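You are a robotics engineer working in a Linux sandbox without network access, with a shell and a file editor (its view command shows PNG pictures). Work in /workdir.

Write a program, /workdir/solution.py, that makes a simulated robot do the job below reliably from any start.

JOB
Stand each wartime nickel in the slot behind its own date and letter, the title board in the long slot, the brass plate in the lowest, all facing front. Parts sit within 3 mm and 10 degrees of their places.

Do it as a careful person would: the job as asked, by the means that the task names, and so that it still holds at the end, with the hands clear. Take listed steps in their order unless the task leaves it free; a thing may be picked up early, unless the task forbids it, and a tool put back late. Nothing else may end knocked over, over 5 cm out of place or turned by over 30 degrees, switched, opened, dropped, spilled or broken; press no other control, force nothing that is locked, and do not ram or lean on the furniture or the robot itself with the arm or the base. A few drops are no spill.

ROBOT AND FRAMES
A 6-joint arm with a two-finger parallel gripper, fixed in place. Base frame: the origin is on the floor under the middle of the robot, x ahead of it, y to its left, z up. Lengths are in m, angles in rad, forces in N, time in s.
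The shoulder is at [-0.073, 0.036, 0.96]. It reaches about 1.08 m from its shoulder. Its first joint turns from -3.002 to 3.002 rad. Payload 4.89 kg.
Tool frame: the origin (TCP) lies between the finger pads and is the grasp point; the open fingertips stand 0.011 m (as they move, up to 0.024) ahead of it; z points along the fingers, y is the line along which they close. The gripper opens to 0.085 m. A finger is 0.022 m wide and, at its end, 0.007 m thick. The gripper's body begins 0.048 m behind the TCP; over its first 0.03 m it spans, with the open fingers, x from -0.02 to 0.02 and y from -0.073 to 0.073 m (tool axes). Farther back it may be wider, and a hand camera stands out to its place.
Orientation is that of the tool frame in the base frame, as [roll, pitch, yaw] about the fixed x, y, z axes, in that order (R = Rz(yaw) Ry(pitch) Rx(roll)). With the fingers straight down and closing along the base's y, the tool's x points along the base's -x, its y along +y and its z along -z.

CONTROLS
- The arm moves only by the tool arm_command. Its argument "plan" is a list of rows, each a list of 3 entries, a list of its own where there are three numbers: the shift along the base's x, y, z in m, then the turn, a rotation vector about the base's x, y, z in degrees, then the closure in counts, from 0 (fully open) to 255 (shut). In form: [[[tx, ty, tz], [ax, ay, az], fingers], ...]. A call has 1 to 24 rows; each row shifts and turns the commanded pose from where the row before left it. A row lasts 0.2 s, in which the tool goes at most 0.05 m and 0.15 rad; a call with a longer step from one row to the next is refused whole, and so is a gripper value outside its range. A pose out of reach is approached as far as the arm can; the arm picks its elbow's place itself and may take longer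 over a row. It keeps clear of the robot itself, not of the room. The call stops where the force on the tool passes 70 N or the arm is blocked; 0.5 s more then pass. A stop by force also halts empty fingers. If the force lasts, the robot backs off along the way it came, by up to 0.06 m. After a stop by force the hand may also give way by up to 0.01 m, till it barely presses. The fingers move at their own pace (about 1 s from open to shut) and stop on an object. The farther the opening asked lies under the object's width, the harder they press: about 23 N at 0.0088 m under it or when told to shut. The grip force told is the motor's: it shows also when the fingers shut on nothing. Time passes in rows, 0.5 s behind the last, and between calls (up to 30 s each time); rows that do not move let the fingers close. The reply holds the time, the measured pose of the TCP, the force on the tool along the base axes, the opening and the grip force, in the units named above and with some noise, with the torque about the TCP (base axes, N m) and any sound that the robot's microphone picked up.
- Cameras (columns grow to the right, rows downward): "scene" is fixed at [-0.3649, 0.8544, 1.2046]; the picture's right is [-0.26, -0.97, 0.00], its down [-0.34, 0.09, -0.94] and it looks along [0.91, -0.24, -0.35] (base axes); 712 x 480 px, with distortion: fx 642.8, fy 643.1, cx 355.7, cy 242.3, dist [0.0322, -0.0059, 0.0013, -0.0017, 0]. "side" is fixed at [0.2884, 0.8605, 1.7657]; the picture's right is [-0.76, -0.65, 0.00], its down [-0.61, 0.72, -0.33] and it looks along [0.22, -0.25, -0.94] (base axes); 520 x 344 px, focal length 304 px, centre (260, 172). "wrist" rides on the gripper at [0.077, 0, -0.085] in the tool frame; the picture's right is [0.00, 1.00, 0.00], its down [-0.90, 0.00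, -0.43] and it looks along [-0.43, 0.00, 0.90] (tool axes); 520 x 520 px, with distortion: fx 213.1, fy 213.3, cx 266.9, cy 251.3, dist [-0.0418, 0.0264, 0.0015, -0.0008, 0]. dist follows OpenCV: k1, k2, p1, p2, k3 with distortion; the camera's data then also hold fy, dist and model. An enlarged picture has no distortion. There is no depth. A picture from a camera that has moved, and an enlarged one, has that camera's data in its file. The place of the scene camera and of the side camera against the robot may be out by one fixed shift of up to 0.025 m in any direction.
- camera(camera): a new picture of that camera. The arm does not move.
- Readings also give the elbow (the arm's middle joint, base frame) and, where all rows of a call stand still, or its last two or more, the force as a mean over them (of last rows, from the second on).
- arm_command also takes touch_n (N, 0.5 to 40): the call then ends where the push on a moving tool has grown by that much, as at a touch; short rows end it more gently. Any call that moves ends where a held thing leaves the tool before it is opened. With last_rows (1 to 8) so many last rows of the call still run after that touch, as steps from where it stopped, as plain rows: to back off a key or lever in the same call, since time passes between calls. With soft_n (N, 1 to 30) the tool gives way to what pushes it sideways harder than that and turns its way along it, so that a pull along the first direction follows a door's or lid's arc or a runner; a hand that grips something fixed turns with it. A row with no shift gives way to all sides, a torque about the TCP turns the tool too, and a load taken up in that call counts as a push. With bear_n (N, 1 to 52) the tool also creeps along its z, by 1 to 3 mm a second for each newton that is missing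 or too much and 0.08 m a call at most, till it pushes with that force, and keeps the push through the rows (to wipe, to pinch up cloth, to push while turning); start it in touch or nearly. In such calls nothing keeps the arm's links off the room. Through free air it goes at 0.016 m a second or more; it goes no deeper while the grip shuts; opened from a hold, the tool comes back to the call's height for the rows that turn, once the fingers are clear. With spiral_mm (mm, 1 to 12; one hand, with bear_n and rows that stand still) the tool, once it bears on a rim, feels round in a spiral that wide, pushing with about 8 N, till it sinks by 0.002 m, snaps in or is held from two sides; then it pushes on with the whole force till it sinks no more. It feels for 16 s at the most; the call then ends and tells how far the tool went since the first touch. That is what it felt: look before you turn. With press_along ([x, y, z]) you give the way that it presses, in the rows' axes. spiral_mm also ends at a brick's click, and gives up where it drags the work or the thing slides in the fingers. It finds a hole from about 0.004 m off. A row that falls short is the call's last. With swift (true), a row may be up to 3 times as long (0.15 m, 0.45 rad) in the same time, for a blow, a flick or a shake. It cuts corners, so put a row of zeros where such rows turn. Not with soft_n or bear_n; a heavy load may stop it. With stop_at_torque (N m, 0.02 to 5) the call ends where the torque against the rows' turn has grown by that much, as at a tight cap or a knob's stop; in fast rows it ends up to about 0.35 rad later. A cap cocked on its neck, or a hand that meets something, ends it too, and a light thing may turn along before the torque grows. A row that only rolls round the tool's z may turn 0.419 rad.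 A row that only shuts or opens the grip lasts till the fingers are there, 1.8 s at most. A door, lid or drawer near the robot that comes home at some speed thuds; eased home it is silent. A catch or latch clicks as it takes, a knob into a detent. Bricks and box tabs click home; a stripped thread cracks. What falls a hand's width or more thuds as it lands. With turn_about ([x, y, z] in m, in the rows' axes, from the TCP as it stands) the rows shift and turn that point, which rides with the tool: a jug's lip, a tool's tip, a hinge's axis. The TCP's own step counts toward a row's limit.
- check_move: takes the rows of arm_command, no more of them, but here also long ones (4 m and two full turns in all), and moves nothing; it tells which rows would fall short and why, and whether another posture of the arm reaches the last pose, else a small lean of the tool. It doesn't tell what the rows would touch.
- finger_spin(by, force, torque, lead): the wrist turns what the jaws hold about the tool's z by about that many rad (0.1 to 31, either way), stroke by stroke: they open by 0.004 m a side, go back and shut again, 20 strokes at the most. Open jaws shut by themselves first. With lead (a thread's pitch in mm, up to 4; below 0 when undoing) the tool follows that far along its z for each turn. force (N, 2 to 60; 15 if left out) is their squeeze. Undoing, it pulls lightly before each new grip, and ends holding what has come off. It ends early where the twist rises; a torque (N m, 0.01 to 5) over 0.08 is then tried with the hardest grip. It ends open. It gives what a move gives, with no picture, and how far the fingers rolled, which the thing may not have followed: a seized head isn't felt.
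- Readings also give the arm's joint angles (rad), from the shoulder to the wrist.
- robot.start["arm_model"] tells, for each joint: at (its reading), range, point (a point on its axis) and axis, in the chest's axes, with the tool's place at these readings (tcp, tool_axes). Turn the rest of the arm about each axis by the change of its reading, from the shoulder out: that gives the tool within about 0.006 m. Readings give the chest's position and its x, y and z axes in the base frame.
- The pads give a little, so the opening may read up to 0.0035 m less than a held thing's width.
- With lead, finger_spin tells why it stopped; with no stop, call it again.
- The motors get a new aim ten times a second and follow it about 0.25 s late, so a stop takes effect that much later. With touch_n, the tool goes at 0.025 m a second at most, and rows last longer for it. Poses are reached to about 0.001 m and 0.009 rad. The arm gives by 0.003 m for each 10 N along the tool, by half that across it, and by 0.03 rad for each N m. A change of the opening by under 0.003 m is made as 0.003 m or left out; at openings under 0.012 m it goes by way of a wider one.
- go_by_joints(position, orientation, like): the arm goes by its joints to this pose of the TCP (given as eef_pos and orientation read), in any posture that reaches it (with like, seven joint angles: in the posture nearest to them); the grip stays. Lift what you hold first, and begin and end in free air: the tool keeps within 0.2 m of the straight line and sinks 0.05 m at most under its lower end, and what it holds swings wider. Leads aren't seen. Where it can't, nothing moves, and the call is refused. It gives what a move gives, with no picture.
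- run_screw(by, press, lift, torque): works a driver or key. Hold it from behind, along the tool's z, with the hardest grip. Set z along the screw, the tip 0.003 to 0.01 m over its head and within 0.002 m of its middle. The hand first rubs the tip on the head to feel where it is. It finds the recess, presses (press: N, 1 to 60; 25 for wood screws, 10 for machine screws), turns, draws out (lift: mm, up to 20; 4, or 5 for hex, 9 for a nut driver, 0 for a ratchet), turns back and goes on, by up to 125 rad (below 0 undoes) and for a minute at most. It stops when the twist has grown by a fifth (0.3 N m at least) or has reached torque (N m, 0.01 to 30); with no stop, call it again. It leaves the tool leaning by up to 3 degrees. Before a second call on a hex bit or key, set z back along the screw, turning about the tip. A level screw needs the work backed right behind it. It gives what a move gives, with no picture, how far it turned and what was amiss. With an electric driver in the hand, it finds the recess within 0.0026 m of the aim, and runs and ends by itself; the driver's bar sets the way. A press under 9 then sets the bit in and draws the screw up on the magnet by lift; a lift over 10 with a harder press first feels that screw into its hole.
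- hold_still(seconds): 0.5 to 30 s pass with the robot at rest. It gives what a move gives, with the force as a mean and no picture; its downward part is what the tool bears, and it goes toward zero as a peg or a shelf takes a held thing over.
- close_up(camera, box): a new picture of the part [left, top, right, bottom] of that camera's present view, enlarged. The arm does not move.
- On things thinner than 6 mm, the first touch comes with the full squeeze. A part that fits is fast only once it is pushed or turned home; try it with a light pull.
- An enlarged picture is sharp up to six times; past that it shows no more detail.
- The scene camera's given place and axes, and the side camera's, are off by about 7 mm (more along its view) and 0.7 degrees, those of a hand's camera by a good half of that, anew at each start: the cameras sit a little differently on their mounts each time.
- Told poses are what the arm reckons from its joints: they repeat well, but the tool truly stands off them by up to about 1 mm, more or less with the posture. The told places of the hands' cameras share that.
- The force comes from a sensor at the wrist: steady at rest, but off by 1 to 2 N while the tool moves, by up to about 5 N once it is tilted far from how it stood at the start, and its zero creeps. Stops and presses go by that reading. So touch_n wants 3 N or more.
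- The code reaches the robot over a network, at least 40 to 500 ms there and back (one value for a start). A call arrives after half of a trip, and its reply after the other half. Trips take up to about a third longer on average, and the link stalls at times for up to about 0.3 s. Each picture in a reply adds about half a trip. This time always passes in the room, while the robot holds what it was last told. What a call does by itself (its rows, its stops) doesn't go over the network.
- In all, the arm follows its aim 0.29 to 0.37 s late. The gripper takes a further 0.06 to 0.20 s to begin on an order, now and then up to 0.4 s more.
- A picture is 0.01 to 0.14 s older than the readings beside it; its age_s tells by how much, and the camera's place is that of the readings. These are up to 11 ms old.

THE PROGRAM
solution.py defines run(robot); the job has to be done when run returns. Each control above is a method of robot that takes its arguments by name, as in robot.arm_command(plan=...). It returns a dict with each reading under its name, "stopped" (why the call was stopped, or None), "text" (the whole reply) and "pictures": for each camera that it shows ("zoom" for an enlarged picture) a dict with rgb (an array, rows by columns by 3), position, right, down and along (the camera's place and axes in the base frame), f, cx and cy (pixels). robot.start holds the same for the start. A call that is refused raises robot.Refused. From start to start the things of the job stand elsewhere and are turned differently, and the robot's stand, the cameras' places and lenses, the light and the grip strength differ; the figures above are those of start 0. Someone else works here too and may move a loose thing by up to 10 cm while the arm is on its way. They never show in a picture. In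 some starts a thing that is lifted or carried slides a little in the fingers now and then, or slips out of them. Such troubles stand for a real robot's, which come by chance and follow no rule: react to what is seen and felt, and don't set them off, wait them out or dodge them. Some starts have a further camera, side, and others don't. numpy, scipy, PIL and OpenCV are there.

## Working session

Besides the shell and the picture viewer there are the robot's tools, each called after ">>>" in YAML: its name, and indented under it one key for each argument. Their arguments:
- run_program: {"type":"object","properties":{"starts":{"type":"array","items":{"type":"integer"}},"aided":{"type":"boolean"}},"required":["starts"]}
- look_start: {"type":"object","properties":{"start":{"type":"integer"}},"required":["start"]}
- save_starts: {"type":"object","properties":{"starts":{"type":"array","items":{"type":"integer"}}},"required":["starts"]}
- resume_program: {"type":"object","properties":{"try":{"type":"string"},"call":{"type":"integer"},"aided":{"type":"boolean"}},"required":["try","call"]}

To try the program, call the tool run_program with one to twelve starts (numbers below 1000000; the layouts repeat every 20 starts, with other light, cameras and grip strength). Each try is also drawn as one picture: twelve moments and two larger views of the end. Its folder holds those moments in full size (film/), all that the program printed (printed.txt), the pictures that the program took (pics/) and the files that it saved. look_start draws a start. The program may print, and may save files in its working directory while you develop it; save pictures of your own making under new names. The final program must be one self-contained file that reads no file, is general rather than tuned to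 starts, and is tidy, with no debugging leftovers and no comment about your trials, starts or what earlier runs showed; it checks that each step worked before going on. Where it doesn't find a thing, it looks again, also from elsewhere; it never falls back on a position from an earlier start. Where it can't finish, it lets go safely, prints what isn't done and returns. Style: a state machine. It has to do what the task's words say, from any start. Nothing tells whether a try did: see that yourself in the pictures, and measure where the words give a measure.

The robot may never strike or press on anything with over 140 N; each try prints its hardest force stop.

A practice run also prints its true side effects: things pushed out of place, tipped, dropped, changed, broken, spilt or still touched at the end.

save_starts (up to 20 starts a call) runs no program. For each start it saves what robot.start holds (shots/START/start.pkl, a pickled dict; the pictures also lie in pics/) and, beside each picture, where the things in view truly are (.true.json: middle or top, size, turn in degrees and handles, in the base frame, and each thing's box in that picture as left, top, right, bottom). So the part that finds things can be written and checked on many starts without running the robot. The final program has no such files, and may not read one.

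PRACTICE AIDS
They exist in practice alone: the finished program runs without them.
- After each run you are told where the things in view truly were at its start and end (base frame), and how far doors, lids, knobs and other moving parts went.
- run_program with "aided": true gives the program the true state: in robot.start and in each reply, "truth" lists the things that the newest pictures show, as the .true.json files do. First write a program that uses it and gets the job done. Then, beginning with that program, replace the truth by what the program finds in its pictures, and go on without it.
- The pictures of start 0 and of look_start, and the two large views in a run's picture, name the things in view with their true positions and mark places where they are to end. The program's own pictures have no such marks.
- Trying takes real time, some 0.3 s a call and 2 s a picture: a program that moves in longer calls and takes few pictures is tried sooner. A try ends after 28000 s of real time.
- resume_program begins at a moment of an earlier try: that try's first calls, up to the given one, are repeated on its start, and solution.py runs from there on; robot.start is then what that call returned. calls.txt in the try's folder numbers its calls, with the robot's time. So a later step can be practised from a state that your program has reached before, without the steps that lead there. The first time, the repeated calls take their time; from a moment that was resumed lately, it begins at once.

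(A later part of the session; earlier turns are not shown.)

>>> run_program:
  starts: [500,501,502,503,504,505,506,507,508,509,510,511]
  aided: false

```text
start 500: the program ran to its end; ended at 739 s after 367 calls; force stops 0; side effects: none; picture: runs/034_start500/film.png
truly, at the start (base frame, m): stepped coin stand middle [0.515, 0.667, 0.795], turned -49.0 degrees; wartime nickel holder middle [0.675, 0.543, 0.793], turned -43.0 degrees; wartime nickel holder middle [0.271, 0.825, 0.793], turned -44.0 degrees; wartime nickel holder middle [0.688, 0.44, 0.793], turned -43.0 degrees; wartime nickel holder middle [0.26, 0.928, 0.793], turned -44.0 degrees; wartime nickel holder middle [0.374, 0.816, 0.793], turned -44.0 degrees; wartime nickel holder middle [0.733, 0.488, 0.793], turned -43.0 degrees; wartime nickel holder middle [0.214, 0.881, 0.793], turned -44.0 degrees; wartime nickel holder middle [0.63, 0.495, 0.793], turned -43.0 degrees; wartime nickel holder middle [0.746, 0.385, 0.793], turned -43.0 degrees; wartime nickel holder middle [0.328, 0.769, 0.793], turned -44.0 degrees; wartime nickel holder middle [0.317, 0.872, 0.793], turned -44.0 degrees; title board middle [0.782, 0.539, 0.81], turned -43.0 degrees; brass plate middle [0.366, 0.922, 0.782], turned -44.0 degrees
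truly, at the end (base frame, m): stepped coin stand middle [0.515, 0.667, 0.795], turned -49.0 degrees; wartime nickel holder middle [0.418, 0.708, 0.806], turned -49.0 degrees; wartime nickel holder middle [0.46, 0.661, 0.806], turned -49.0 degrees; wartime nickel holder middle [0.5, 0.613, 0.806], turned -49.0 degrees; wartime nickel holder middle [0.542, 0.566, 0.806], turned -49.0 degrees; wartime nickel holder middle [0.455, 0.739, 0.826], turned -49.0 degrees; wartime nickel holder middle [0.496, 0.692, 0.826], turned -49.0 degrees; wartime nickel holder middle [0.537, 0.645, 0.826], turned -49.0 degrees; wartime nickel holder middle [0.578, 0.597, 0.826], turned -49.0 degrees; wartime nickel holder middle [0.512, 0.747, 0.846], turned -49.0 degrees; wartime nickel holder middle [0.552, 0.7, 0.846], turned -49.0 degrees; wartime nickel holder middle [0.594, 0.652, 0.846], turned -49.0 degrees; title board middle [0.58, 0.723, 0.854], turned -49.0 degrees; brass plate middle [0.448, 0.61, 0.78], turned -49.0 degrees; first nickel board middle [0.319, 0.874, 0.768], turned -44.0 degrees; second nickel board middle [0.736, 0.49, 0.774], turned -43.0 degrees
All parts stand in their slots.

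start 501: the program ran to its end; ended at 796 s after 391 calls; force stops 0; side effects: none; picture: runs/034_start501/film.png
truly, at the start (base frame, m): stepped coin stand middle [0.541, 0.603, 0.795], turned -50.0 degrees; wartime nickel holder middle [0.682, 0.411, 0.793], turned -47.0 degrees; wartime nickel holder middle [0.277, 0.751, 0.793], turned -33.0 degrees; wartime nickel holder middle [0.688, 0.308, 0.793], turned -47.0 degrees; wartime nickel holder middle [0.245, 0.85, 0.793], turned -33.0 degrees; wartime nickel holder middle [0.38, 0.763, 0.793], turned -33.0 degrees; wartime nickel holder middle [0.737, 0.353, 0.793], turned -47.0 degrees; wartime nickel holder middle [0.209, 0.794, 0.793], turned -33.0 degrees; wartime nickel holder middle [0.634, 0.366, 0.793], turned -47.0 degrees; wartime nickel holder middle [0.743, 0.249, 0.793], turned -47.0 degrees; wartime nickel holder middle [0.344, 0.708, 0.793], turned -33.0 degrees; wartime nickel holder middle [0.312, 0.806, 0.793], turned -33.0 degrees; title board middle [0.788, 0.4, 0.81], turned -47.0 degrees; brass plate middle [0.35, 0.865, 0.782], turned -33.0 degrees; second nickel board middle [0.738, 0.354, 0.774], turned -47.0 degrees
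truly, at the end (base frame, m): stepped coin stand middle [0.541, 0.604, 0.795], turned -50.0 degrees; wartime nickel holder middle [0.445, 0.646, 0.806], turned -50.0 degrees; wartime nickel holder middle [0.486, 0.598, 0.806], turned -50.0 degrees; wartime nickel holder middle [0.527, 0.549, 0.806], turned -50.0 degrees; wartime nickel holder middle [0.567, 0.502, 0.806], turned -50.0 degrees; wartime nickel holder middle [0.481, 0.677, 0.826], turned -50.0 degrees; wartime nickel holder middle [0.522, 0.628, 0.826], turned -50.0 degrees; wartime nickel holder middle [0.563, 0.581, 0.826], turned -50.0 degrees; wartime nickel holder middle [0.604, 0.533, 0.826], turned -49.0 degrees; wartime nickel holder middle [0.538, 0.684, 0.846], turned -50.0 degrees; wartime nickel holder middle [0.579, 0.636, 0.846], turned -50.0 degrees; wartime nickel holder middle [0.62, 0.588, 0.846], turned -50.0 degrees; title board middle [0.607, 0.659, 0.854], turned -50.0 degrees; brass plate middle [0.474, 0.547, 0.78], turned -50.0 degrees; first nickel board middle [0.313, 0.808, 0.768], turned -33.0 degrees; second nickel board middle [0.738, 0.354, 0.774], turned -47.0 degrees
All parts stand in their slots.

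start 502: the program ran to its end; ended at 739 s after 376 calls; force stops 0; side effects: none; picture: runs/034_start502/film.png
truly, at the start (base frame, m): stepped coin stand middle [0.534, 0.633, 0.795], turned -42.0 degrees; wartime nickel holder middle [0.722, 0.465, 0.793], turned -37.0 degrees; wartime nickel holder middle [0.31, 0.8, 0.793], turned -39.0 degrees; wartime nickel holder middle [0.746, 0.364, 0.793], turned -37.0 degrees; wartime nickel holder middle [0.29, 0.902, 0.793], turned -39.0 degrees; wartime nickel holder middle [0.414, 0.8, 0.793], turned -39.0 degrees; wartime nickel holder middle [0.786, 0.417, 0.793], turned -37.0 degrees; wartime nickel holder middle [0.248, 0.851, 0.793], turned -39.0 degrees; wartime nickel holder middle [0.682, 0.412, 0.793], turned -37.0 degrees; wartime nickel holder middle [0.81, 0.316, 0.793], turned -37.0 degrees; wartime nickel holder middle [0.372, 0.749, 0.793], turned -39.0 degrees; wartime nickel holder middle [0.352, 0.851, 0.793], turned -39.0 degrees; title board middle [0.828, 0.473, 0.81], turned -37.0 degrees; brass plate middle [0.396, 0.905, 0.782], turned -39.0 degrees; second nickel board middle [0.787, 0.419, 0.774], turned -37.0 degrees
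truly, at the end (base frame, m): stepped coin stand middle [0.534, 0.633, 0.795], turned -42.0 degrees; wartime nickel holder middle [0.434, 0.662, 0.806], turned -42.0 degrees; wartime nickel holder middle [0.48, 0.619, 0.806], turned -42.0 degrees; wartime nickel holder middle [0.527, 0.577, 0.806], turned -42.0 degrees; wartime nickel holder middle [0.573, 0.535, 0.806], turned -42.0 degrees; wartime nickel holder middle [0.465, 0.698, 0.826], turned -42.0 degrees; wartime nickel holder middle [0.512, 0.655, 0.826], turned -42.0 degrees; wartime nickel holder middle [0.559, 0.613, 0.826], turned -42.0 degrees; wartime nickel holder middle [0.605, 0.571, 0.826], turned -42.0 degrees; wartime nickel holder middle [0.521, 0.712, 0.846], turned -42.0 degrees; wartime nickel holder middle [0.568, 0.669, 0.846], turned -42.0 degrees; wartime nickel holder middle [0.614, 0.627, 0.846], turned -42.0 degrees; title board middle [0.592, 0.696, 0.854], turned -42.0 degrees; brass plate middle [0.475, 0.567, 0.78], turned -42.0 degrees; first nickel board middle [0.351, 0.85, 0.768], turned -39.0 degrees; second nickel board middle [0.785, 0.416, 0.774], turned -37.0 degrees
All parts stand in their slots.

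start 503: the program ran to its end; ended at 1229 s after 475 calls; force stops 0; side effects: none; picture: runs/034_start503/film.png
truly, at the start (base frame, m): stepped coin stand middle [0.679, 0.639, 0.796], turned -147.0 degrees; wartime nickel holder middle [0.759, 0.451, 0.793], turned -47.0 degrees; wartime nickel holder middle [0.307, 0.785, 0.793], turned -48.0 degrees; wartime nickel holder middle [0.765, 0.348, 0.793], turned -47.0 degrees; wartime nickel holder middle [0.303, 0.889, 0.793], turned -48.0 degrees; wartime nickel holder middle [0.41, 0.77, 0.793], turned -48.0 degrees; wartime nickel holder middle [0.813, 0.393, 0.793], turned -47.0 degrees; wartime nickel holder middle [0.254, 0.845, 0.793], turned -48.0 degrees; wartime nickel holder middle [0.71, 0.407, 0.793], turned -47.0 degrees; wartime nickel holder middle [0.819, 0.289, 0.793], turned -47.0 degrees; wartime nickel holder middle [0.361, 0.726, 0.793], turned -48.0 degrees; wartime nickel holder middle [0.356, 0.829, 0.793], turned -48.0 degrees; title board middle [0.865, 0.44, 0.81], turned -47.0 degrees; brass plate middle [0.408, 0.876, 0.782], turned -48.0 degrees; second nickel board middle [0.815, 0.394, 0.774], turned -47.0 degrees
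truly, at the end (base frame, m): stepped coin stand middle [0.679, 0.639, 0.796], turned -147.0 degrees; wartime nickel holder middle [0.732, 0.729, 0.808], turned -146.0 degrees; wartime nickel holder middle [0.679, 0.695, 0.807], turned -147.0 degrees; wartime nickel holder middle [0.627, 0.66, 0.807], turned -147.0 degrees; wartime nickel holder middle [0.574, 0.625, 0.806], turned -146.0 degrees; wartime nickel holder middle [0.758, 0.689, 0.828], turned -147.0 degrees; wartime nickel holder middle [0.706, 0.655, 0.827], turned -146.0 degrees; wartime nickel holder middle [0.654, 0.62, 0.827], turned -146.0 degrees; wartime nickel holder middle [0.6, 0.585, 0.826], turned -147.0 degrees; wartime nickel holder middle [0.759, 0.632, 0.848], turned -147.0 degrees; wartime nickel holder middle [0.706, 0.597, 0.847], turned -146.0 degrees; wartime nickel holder middle [0.653, 0.563, 0.847], turned -146.0 degrees; title board middle [0.726, 0.567, 0.856], turned -147.0 degrees; brass plate middle [0.631, 0.713, 0.781], turned -147.0 degrees; first nickel board middle [0.358, 0.831, 0.768], turned -48.0 degrees; nickel middle [0.715, 0.91, 0.763], turned 40.0 degrees
All parts stand in their slots.

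start 504: the program ran to its end; ended at 905 s after 418 calls; force stops 0; side effects: none; picture: runs/034_start504/film.png
truly, at the start (base frame, m): stepped coin stand middle [0.487, 0.62, 0.795], turned -52.0 degrees; wartime nickel holder middle [0.654, 0.463, 0.793], turned -42.0 degrees; wartime nickel holder middle [0.238, 0.825, 0.793], turned -51.0 degrees; wartime nickel holder middle [0.669, 0.36, 0.793], turned -42.0 degrees; wartime nickel holder middle [0.239, 0.929, 0.793], turned -51.0 degrees; wartime nickel holder middle [0.339, 0.804, 0.793], turned -51.0 degrees; wartime nickel holder middle [0.713, 0.409, 0.793], turned -42.0 degrees; wartime nickel holder middle [0.187, 0.887, 0.793], turned -51.0 degrees; wartime nickel holder middle [0.61, 0.414, 0.793], turned -42.0 degrees; wartime nickel holder middle [0.729, 0.307, 0.793], turned -42.0 degrees; wartime nickel holder middle [0.288, 0.763, 0.793], turned -51.0 degrees; wartime nickel holder middle [0.289, 0.867, 0.793], turned -51.0 degrees; title board middle [0.76, 0.461, 0.81], turned -42.0 degrees; brass plate middle [0.343, 0.911, 0.782], turned -51.0 degrees
truly, at the end (base frame, m): stepped coin stand middle [0.487, 0.62, 0.795], turned -52.0 degrees; wartime nickel holder middle [0.392, 0.666, 0.806], turned -52.0 degrees; wartime nickel holder middle [0.431, 0.617, 0.806], turned -52.0 degrees; wartime nickel holder middle [0.47, 0.567, 0.806], turned -52.0 degrees; wartime nickel holder middle [0.509, 0.517, 0.806], turned -52.0 degrees; wartime nickel holder middle [0.43, 0.695, 0.826], turned -52.0 degrees; wartime nickel holder middle [0.469, 0.646, 0.826], turned -52.0 degrees; wartime nickel holder middle [0.508, 0.596, 0.826], turned -52.0 degrees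; wartime nickel holder middle [0.547, 0.547, 0.826], turned -52.0 degrees; wartime nickel holder middle [0.487, 0.701, 0.846], turned -52.0 degrees; wartime nickel holder middle [0.526, 0.651, 0.846], turned -52.0 degrees; wartime nickel holder middle [0.565, 0.601, 0.846], turned -53.0 degrees; title board middle [0.555, 0.673, 0.854], turned -52.0 degrees; brass plate middle [0.418, 0.565, 0.78], turned -52.0 degrees; first nickel board middle [0.29, 0.867, 0.768], turned -51.0 degrees; second nickel board middle [0.715, 0.411, 0.774], turned -42.0 degrees
truly, parts that move: scale tare button slides from 0 (shut) to 2 (open) mm: -0 at the start, -0 to -0 on the way, -0 at the end
All parts stand in their slots.

start 505: the program ran to its end; ended at 729 s after 364 calls; force stops 0; side effects: none; picture: runs/034_start505/film.png
truly, at the start (base frame, m): stepped coin stand middle [0.441, 0.602, 0.795], turned -46.0 degrees; wartime nickel holder middle [0.639, 0.436, 0.793], turned -56.0 degrees; wartime nickel holder middle [0.216, 0.763, 0.793], turned -44.0 degrees; wartime nickel holder middle [0.63, 0.332, 0.793], turned -56.0 degrees; wartime nickel holder middle [0.205, 0.867, 0.793], turned -44.0 degrees; wartime nickel holder middle [0.319, 0.755, 0.793], turned -44.0 degrees; wartime nickel holder middle [0.684, 0.37, 0.793], turned -56.0 degrees; wartime nickel holder middle [0.159, 0.819, 0.793], turned -44.0 degrees; wartime nickel holder middle [0.584, 0.398, 0.793], turned -56.0 degrees; wartime nickel holder middle [0.675, 0.266, 0.793], turned -56.0 degrees; wartime nickel holder middle [0.273, 0.707, 0.793], turned -44.0 degrees; wartime nickel holder middle [0.262, 0.811, 0.793], turned -44.0 degrees; title board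 middle [0.742, 0.409, 0.81], turned -56.0 degrees; brass plate middle [0.311, 0.861, 0.782], turned -44.0 degrees; second nickel board middle [0.686, 0.371, 0.774], turned -56.0 degrees
truly, at the end (base frame, m): stepped coin stand middle [0.441, 0.602, 0.795], turned -46.0 degrees; wartime nickel holder middle [0.342, 0.638, 0.806], turned -47.0 degrees; wartime nickel holder middle [0.385, 0.593, 0.806], turned -47.0 degrees; wartime nickel holder middle [0.429, 0.547, 0.806], turned -46.0 degrees; wartime nickel holder middle [0.472, 0.501, 0.806], turned -46.0 degrees; wartime nickel holder middle [0.377, 0.671, 0.826], turned -47.0 degrees; wartime nickel holder middle [0.421, 0.626, 0.826], turned -46.0 degrees; wartime nickel holder middle [0.464, 0.58, 0.826], turned -46.0 degrees; wartime nickel holder middle [0.508, 0.534, 0.826], turned -47.0 degrees; wartime nickel holder middle [0.433, 0.682, 0.846], turned -46.0 degrees; wartime nickel holder middle [0.477, 0.635, 0.846], turned -46.0 degrees; wartime nickel holder middle [0.52, 0.591, 0.846], turned -46.0 degrees; title board middle [0.503, 0.661, 0.854], turned -46.0 degrees; brass plate middle [0.377, 0.54, 0.78], turned -46.0 degrees; first nickel board middle [0.262, 0.811, 0.768], turned -44.0 degrees; second nickel board middle [0.684, 0.37, 0.774], turned -56.0 degrees
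All parts stand in their slots.

start 506: the program ran to its end; ended at 1002 s after 388 calls; force stops 0; side effects: none; picture: runs/034_start506/film.png
truly, at the start (base frame, m): stepped coin stand middle [0.635, 0.682, 0.796], turned -155.0 degrees; wartime nickel holder middle [0.752, 0.46, 0.793], turned -56.0 degrees; wartime nickel holder middle [0.274, 0.791, 0.793], turned -47.0 degrees; wartime nickel holder middle [0.741, 0.356, 0.793], turned -56.0 degrees; wartime nickel holder middle [0.268, 0.894, 0.793], turned -47.0 degrees; wartime nickel holder middle [0.377, 0.777, 0.793], turned -47.0 degrees; wartime nickel holder middle [0.796, 0.393, 0.793], turned -56.0 degrees; wartime nickel holder middle [0.22, 0.849, 0.793], turned -47.0 degrees; wartime nickel holder middle [0.697, 0.423, 0.793], turned -56.0 degrees; wartime nickel holder middle [0.786, 0.29, 0.793], turned -56.0 degrees; wartime nickel holder middle [0.329, 0.732, 0.793], turned -47.0 degrees; wartime nickel holder middle [0.323, 0.836, 0.793], turned -47.0 degrees; title board middle [0.854, 0.432, 0.81], turned -56.0 degrees; brass plate middle [0.374, 0.883, 0.782], turned -47.0 degrees
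truly, at the end (base frame, m): stepped coin stand middle [0.635, 0.682, 0.796], turned -155.0 degrees; wartime nickel holder middle [0.702, 0.764, 0.808], turned -155.0 degrees; wartime nickel holder middle [0.644, 0.737, 0.807], turned -155.0 degrees; wartime nickel holder middle [0.587, 0.71, 0.807], turned -155.0 degrees; wartime nickel holder middle [0.53, 0.684, 0.806], turned -155.0 degrees; wartime nickel holder middle [0.721, 0.72, 0.828], turned -155.0 degrees; wartime nickel holder middle [0.664, 0.694, 0.827], turned -155.0 degrees; wartime nickel holder middle [0.607, 0.667, 0.827], turned -155.0 degrees; wartime nickel holder middle [0.55, 0.64, 0.826], turned -155.0 degrees; wartime nickel holder middle [0.713, 0.663, 0.848], turned -155.0 degrees; wartime nickel holder middle [0.656, 0.637, 0.847], turned -155.0 degrees; wartime nickel holder middle [0.599, 0.61, 0.847], turned -155.0 degrees; title board middle [0.671, 0.604, 0.856], turned -155.0 degrees; brass plate middle [0.598, 0.762, 0.781], turned -155.0 degrees; first nickel board middle [0.324, 0.837, 0.768], turned -47.0 degrees; nickel middle [0.68, 0.945, 0.763], turned 40.0 degrees
All parts stand in their slots.

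start 507: the program ran to its end; ended at 1218 s after 486 calls; force stops 0; side effects: none; picture: runs/034_start507/film.png
truly, at the start (base frame, m): stepped coin stand middle [0.478, 0.596, 0.795], turned -42.0 degrees; wartime nickel holder middle [0.615, 0.413, 0.793], turned -41.0 degrees; wartime nickel holder middle [0.213, 0.763, 0.793], turned -46.0 degrees; wartime nickel holder middle [0.632, 0.311, 0.793], turned -41.0 degrees; wartime nickel holder middle [0.204, 0.867, 0.793], turned -46.0 degrees; wartime nickel holder middle [0.316, 0.752, 0.793], turned -46.0 degrees; wartime nickel holder middle [0.675, 0.361, 0.793], turned -41.0 degrees; wartime nickel holder middle [0.157, 0.821, 0.793], turned -46.0 degrees; wartime nickel holder middle [0.572, 0.363, 0.793], turned -41.0 degrees; wartime nickel holder middle [0.693, 0.259, 0.793], turned -41.0 degrees; wartime nickel holder middle [0.269, 0.706, 0.793], turned -46.0 degrees; wartime nickel holder middle [0.26, 0.81, 0.793], turned -46.0 degrees; title board middle [0.721, 0.414, 0.81], turned -41.0 degrees; brass plate middle [0.31, 0.859, 0.782], turned -46.0 degrees; first nickel board middle [0.262, 0.811, 0.768], turned -46.0 degrees
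truly, at the end (base frame, m): stepped coin stand middle [0.478, 0.596, 0.795], turned -42.0 degrees; wartime nickel holder middle [0.377, 0.624, 0.806], turned -42.0 degrees; wartime nickel holder middle [0.424, 0.582, 0.806], turned -42.0 degrees; wartime nickel holder middle [0.471, 0.54, 0.806], turned -42.0 degrees; wartime nickel holder middle [0.518, 0.498, 0.806], turned -42.0 degrees; wartime nickel holder middle [0.409, 0.66, 0.826], turned -42.0 degrees; wartime nickel holder middle [0.456, 0.618, 0.826], turned -42.0 degrees; wartime nickel holder middle [0.502, 0.576, 0.826], turned -42.0 degrees; wartime nickel holder middle [0.55, 0.534, 0.826], turned -42.0 degrees; wartime nickel holder middle [0.464, 0.675, 0.846], turned -42.0 degrees; wartime nickel holder middle [0.511, 0.633, 0.846], turned -42.0 degrees; wartime nickel holder middle [0.558, 0.591, 0.846], turned -42.0 degrees; title board middle [0.535, 0.66, 0.854], turned -42.0 degrees; brass plate middle [0.419, 0.53, 0.78], turned -42.0 degrees; first nickel board middle [0.26, 0.809, 0.768], turned -46.0 degrees; second nickel board middle [0.672, 0.357, 0.774], turned -40.0 degrees
truly, parts that move: scale tare button slides from 0 (shut) to 2 (open) mm: -0 at the start, -0 to -0 on the way, -0 at the end; coin case lid turns from 0 (shut) to 105 (open) degrees: -0 at the start, -0 to -0 on the way, -0 at the end
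All parts stand in their slots.

start 508: the program ran to its end; ended at 793 s after 354 calls; force stops 0; side effects: none; picture: runs/034_start508/film.png
truly, at the start (base frame, m): stepped coin stand middle [0.568, 0.57, 0.795], turned -41.0 degrees; wartime nickel holder middle [0.725, 0.402, 0.793], turned -47.0 degrees; wartime nickel holder middle [0.305, 0.745, 0.793], turned -56.0 degrees; wartime nickel holder middle [0.731, 0.298, 0.793], turned -47.0 degrees; wartime nickel holder middle [0.315, 0.848, 0.793], turned -56.0 degrees; wartime nickel holder middle [0.405, 0.716, 0.793], turned -56.0 degrees; wartime nickel holder middle [0.78, 0.343, 0.793], turned -47.0 degrees; wartime nickel holder middle [0.26, 0.811, 0.793], turned -56.0 degrees; wartime nickel holder middle [0.677, 0.357, 0.793], turned -47.0 degrees; wartime nickel holder middle [0.785, 0.24, 0.793], turned -47.0 degrees; wartime nickel holder middle [0.35, 0.678, 0.793], turned -56.0 degrees; wartime nickel holder middle [0.36, 0.782, 0.793], turned -56.0 degrees; title board middle [0.831, 0.39, 0.81], turned -47.0 degrees; brass plate middle [0.418, 0.821, 0.782], turned -56.0 degrees
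truly, at the end (base frame, m): stepped coin stand middle [0.568, 0.57, 0.795], turned -41.0 degrees; wartime nickel holder middle [0.467, 0.597, 0.806], turned -41.0 degrees; wartime nickel holder middle [0.514, 0.555, 0.806], turned -41.0 degrees; wartime nickel holder middle [0.562, 0.514, 0.806], turned -41.0 degrees; wartime nickel holder middle [0.609, 0.473, 0.806], turned -41.0 degrees; wartime nickel holder middle [0.498, 0.633, 0.826], turned -41.0 degrees; wartime nickel holder middle [0.546, 0.591, 0.826], turned -41.0 degrees; wartime nickel holder middle [0.593, 0.55, 0.826], turned -41.0 degrees; wartime nickel holder middle [0.64, 0.509, 0.826], turned -41.0 degrees; wartime nickel holder middle [0.554, 0.648, 0.846], turned -41.0 degrees; wartime nickel holder middle [0.601, 0.607, 0.846], turned -41.0 degrees; wartime nickel holder middle [0.649, 0.565, 0.846], turned -41.0 degrees; title board middle [0.625, 0.634, 0.854], turned -41.0 degrees; brass plate middle [0.511, 0.503, 0.78], turned -41.0 degrees; second nickel board middle [0.778, 0.341, 0.774], turned -47.0 degrees; first nickel board middle [0.36, 0.782, 0.768], turned -56.0 degrees
All parts stand in their slots.

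start 509: the program ran to its end; ended at 840 s after 360 calls; force stops 0; side effects: none; picture: runs/034_start509/film.png
truly, at the start (base frame, m): stepped coin stand middle [0.469, 0.517, 0.795], turned -44.0 degrees; wartime nickel holder middle [0.627, 0.371, 0.793], turned -55.0 degrees; wartime nickel holder middle [0.186, 0.734, 0.793], turned -55.0 degrees; wartime nickel holder middle [0.618, 0.268, 0.793], turned -55.0 degrees; wartime nickel holder middle [0.194, 0.838, 0.793], turned -55.0 degrees; wartime nickel holder middle [0.286, 0.707, 0.793], turned -55.0 degrees; wartime nickel holder middle [0.672, 0.305, 0.793], turned -55.0 degrees; wartime nickel holder middle [0.14, 0.8, 0.793], turned -55.0 degrees; wartime nickel holder middle [0.572, 0.334, 0.793], turned -55.0 degrees; wartime nickel holder middle [0.663, 0.202, 0.793], turned -55.0 degrees; wartime nickel holder middle [0.232, 0.669, 0.793], turned -55.0 degrees; wartime nickel holder middle [0.24, 0.772, 0.793], turned -55.0 degrees; title board middle [0.73, 0.345, 0.81], turned -55.0 degrees; brass plate middle [0.297, 0.812, 0.782], turned -55.0 degrees
truly, at the end (base frame, m): stepped coin stand middle [0.469, 0.517, 0.795], turned -44.0 degrees; wartime nickel holder middle [0.369, 0.549, 0.806], turned -44.0 degrees; wartime nickel holder middle [0.414, 0.506, 0.806], turned -44.0 degrees; wartime nickel holder middle [0.459, 0.462, 0.806], turned -44.0 degrees; wartime nickel holder middle [0.505, 0.419, 0.806], turned -44.0 degrees; wartime nickel holder middle [0.402, 0.584, 0.826], turned -44.0 degrees; wartime nickel holder middle [0.447, 0.54, 0.826], turned -44.0 degrees; wartime nickel holder middle [0.492, 0.497, 0.826], turned -44.0 degrees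; wartime nickel holder middle [0.538, 0.453, 0.826], turned -44.0 degrees; wartime nickel holder middle [0.458, 0.597, 0.846], turned -44.0 degrees; wartime nickel holder middle [0.503, 0.553, 0.846], turned -44.0 degrees; wartime nickel holder middle [0.548, 0.51, 0.846], turned -44.0 degrees; title board middle [0.528, 0.579, 0.854], turned -44.0 degrees; brass plate middle [0.408, 0.453, 0.78], turned -44.0 degrees; second nickel board middle [0.673, 0.306, 0.774], turned -55.0 degrees; first nickel board middle [0.241, 0.773, 0.768], turned -55.0 degrees
All parts stand in their slots.

start 510: the program ran to its end; ended at 862 s after 367 calls; force stops 0; side effects: none; picture: runs/034_start510/film.png
truly, at the start (base frame, m): stepped coin stand middle [0.545, 0.618, 0.796], turned 117.0 degrees; wartime nickel holder middle [0.646, 0.391, 0.793], turned -47.0 degrees; wartime nickel holder middle [0.224, 0.748, 0.793], turned -40.0 degrees; wartime nickel holder middle [0.651, 0.287, 0.793], turned -47.0 degrees; wartime nickel holder middle [0.206, 0.85, 0.793], turned -40.0 degrees; wartime nickel holder middle [0.328, 0.747, 0.793], turned -40.0 degrees; wartime nickel holder middle [0.7, 0.332, 0.793], turned -47.0 degrees; wartime nickel holder middle [0.163, 0.8, 0.793], turned -40.0 degrees; wartime nickel holder middle [0.597, 0.346, 0.793], turned -47.0 degrees; wartime nickel holder middle [0.706, 0.228, 0.793], turned -47.0 degrees; wartime nickel holder middle [0.285, 0.697, 0.793], turned -40.0 degrees; wartime nickel holder middle [0.267, 0.799, 0.793], turned -40.0 degrees; title board middle [0.751, 0.379, 0.81], turned -47.0 degrees; brass plate middle [0.312, 0.852, 0.782], turned -40.0 degrees
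truly, at the end (base frame, m): stepped coin stand middle [0.545, 0.618, 0.796], turned 117.0 degrees; wartime nickel holder middle [0.629, 0.554, 0.808], turned 117.0 degrees; wartime nickel holder middle [0.6, 0.61, 0.808], turned 117.0 degrees; wartime nickel holder middle [0.572, 0.666, 0.808], turned 117.0 degrees; wartime nickel holder middle [0.543, 0.723, 0.808], turned 117.0 degrees; wartime nickel holder middle [0.586, 0.532, 0.827], turned 117.0 degrees; wartime nickel holder middle [0.557, 0.588, 0.827], turned 117.0 degrees; wartime nickel holder middle [0.529, 0.644, 0.827], turned 117.0 degrees; wartime nickel holder middle [0.5, 0.701, 0.827], turned 117.0 degrees; wartime nickel holder middle [0.528, 0.539, 0.847], turned 117.0 degrees; wartime nickel holder middle [0.5, 0.595, 0.847], turned 117.0 degrees; wartime nickel holder middle [0.471, 0.651, 0.847], turned 117.0 degrees; title board middle [0.468, 0.578, 0.855], turned 117.0 degrees; brass plate middle [0.624, 0.657, 0.782], turned 117.0 degrees; nickel middle [0.793, 0.691, 0.763], turned -40.0 degrees; nickel middle [0.777, 0.707, 0.763], turned -30.0 degrees
All parts stand in their slots.

start 511: the program ran to its end; ended at 1031 s after 452 calls; force stops 0; side effects: none; picture: runs/034_start511/film.png
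truly, at the start (base frame, m): stepped coin stand middle [0.529, 0.64, 0.796], turned 61.0 degrees; wartime nickel holder middle [0.662, 0.493, 0.793], turned -47.0 degrees; wartime nickel holder middle [0.247, 0.791, 0.793], turned -43.0 degrees; wartime nickel holder middle [0.669, 0.39, 0.793], turned -47.0 degrees; wartime nickel holder middle [0.232, 0.893, 0.793], turned -43.0 degrees; wartime nickel holder middle [0.35, 0.785, 0.793], turned -43.0 degrees; wartime nickel holder middle [0.717, 0.435, 0.793], turned -47.0 degrees; wartime nickel holder middle [0.188, 0.845, 0.793], turned -43.0 degrees; wartime nickel holder middle [0.614, 0.448, 0.793], turned -47.0 degrees; wartime nickel holder middle [0.724, 0.331, 0.793], turned -47.0 degrees; wartime nickel holder middle [0.306, 0.737, 0.793], turned -43.0 degrees; wartime nickel holder middle [0.291, 0.839, 0.793], turned -43.0 degrees; title board middle [0.768, 0.483, 0.81], turned -47.0 degrees; brass plate middle [0.338, 0.891, 0.782], turned -43.0 degrees
truly, at the end (base frame, m): stepped coin stand middle [0.529, 0.64, 0.796], turned 61.0 degrees; wartime nickel holder middle [0.524, 0.536, 0.808], turned 61.0 degrees; wartime nickel holder middle [0.554, 0.59, 0.808], turned 61.0 degrees; wartime nickel holder middle [0.584, 0.645, 0.808], turned 61.0 degrees; wartime nickel holder middle [0.615, 0.701, 0.808], turned 61.0 degrees; wartime nickel holder middle [0.481, 0.559, 0.827], turned 61.0 degrees; wartime nickel holder middle [0.512, 0.614, 0.827], turned 61.0 degrees; wartime nickel holder middle [0.542, 0.669, 0.827], turned 61.0 degrees; wartime nickel holder middle [0.573, 0.724, 0.827], turned 61.0 degrees; wartime nickel holder middle [0.454, 0.61, 0.847], turned 61.0 degrees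; wartime nickel holder middle [0.485, 0.665, 0.847], turned 61.0 degrees; wartime nickel holder middle [0.515, 0.72, 0.847], turned 61.0 degrees; title board middle [0.453, 0.682, 0.855], turned 61.0 degrees; brass plate middle [0.606, 0.598, 0.783], turned 61.0 degrees; second nickel board middle [0.716, 0.434, 0.774], turned -47.0 degrees; nickel middle [0.876, 0.656, 0.763], turned -35.0 degrees
truly, parts that move: scale tare button slides from 0 (shut) to 2 (open) mm: -0 at the start, -0 to -0 on the way, -0 at the end
All parts stand in their slots.
```

```bash
cd /workdir && cp solution.py old/solution_v9_clean_run034.py && ls runs/034_start503 runs/034_start503/film && head -20 runs/034_start503/calls.txt | cut -c1-250
```

```text
runs/034_start503:
calls.txt
film
film.png
pics
printed.txt
solution.py

runs/034_start503/film:
00_0s.png
01_41s.png
02_92s.png
03_137s.png
04_194s.png
05_277s.png
06_433s.png
07_597s.png
08_743s.png
09_875s.png
10_1082s.png
11_1229s.png
1 5.0 s arm_command
2 5.4 s close_up
3 9.7 s arm_command
4 10.1 s close_up
5 15.5 s arm_command
6 15.9 s close_up
7 21.1 s arm_command
8 21.4 s close_up
9 28.8 s arm_command
10 29.1 s close_up
11 35.4 s arm_command
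12 35.7 s close_up
13 41.0 s arm_command
14 41.4 s close_up
15 49.4 s arm_command
16 49.8 s close_up
17 56.6 s arm_command
18 57.0 s close_up
19 64.5 s arm_command
20 64.9 s close_up
```

View /workdir/runs/034_start503/film.png

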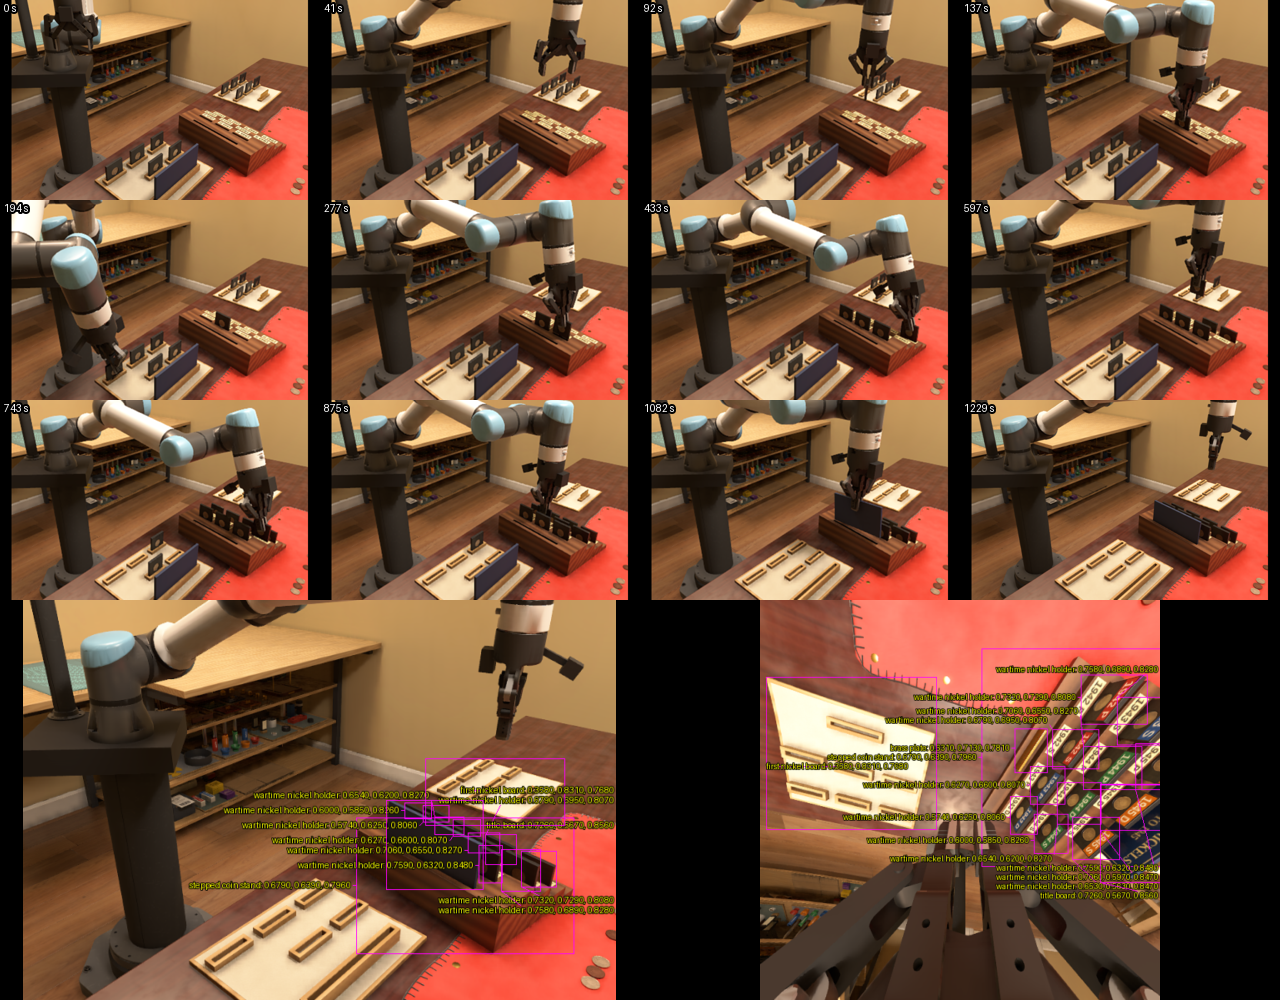

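```bash
cd /workdir && cat dev/last.py; python3 dev/last.py 034; ls -la m*.png
```

```text
import sys,glob,cv2,numpy as np
run=sys.argv[1]; size=int(sys.argv[2]) if len(sys.argv)>2 else 480
ims=[]
for d in sorted(glob.glob(f'/workdir/runs/{run}_start*')):
    if len(sys.argv)>3 and d.split('start')[1] not in sys.argv[3].split(','): continue
    f=sorted(glob.glob(d+'/pics/*_zoom.png'),key=lambda s:int(s.split('/')[-1].split('_')[0]))[-1]
    im=cv2.resize(cv2.imread(f),(size,size),interpolation=cv2.INTER_AREA)
    cv2.putText(im,d.split('start')[1],(5,20),0,0.7,(0,255,255),2); ims.append(im)
n=3 if len(ims)<=6 else 4
while len(ims)%n: ims.append(ims[0]*0)
cv2.imwrite('/workdir/m.png',np.vstack([np.hstack(ims[i:i+n]) for i in range(0,len(ims),n)]))
-rw-r--r-- 1 agent agent 3909698 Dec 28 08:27 m.png
-rw-r--r-- 1 agent agent 1838968 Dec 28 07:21 m1.png
-rw-r--r-- 1 agent agent 1061928 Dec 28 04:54 m2.png
-rw-r--r-- 1 agent agent 1945715 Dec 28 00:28 m3.png
-rw-r--r-- 1 agent agent 2880750 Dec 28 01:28 m5.png
```

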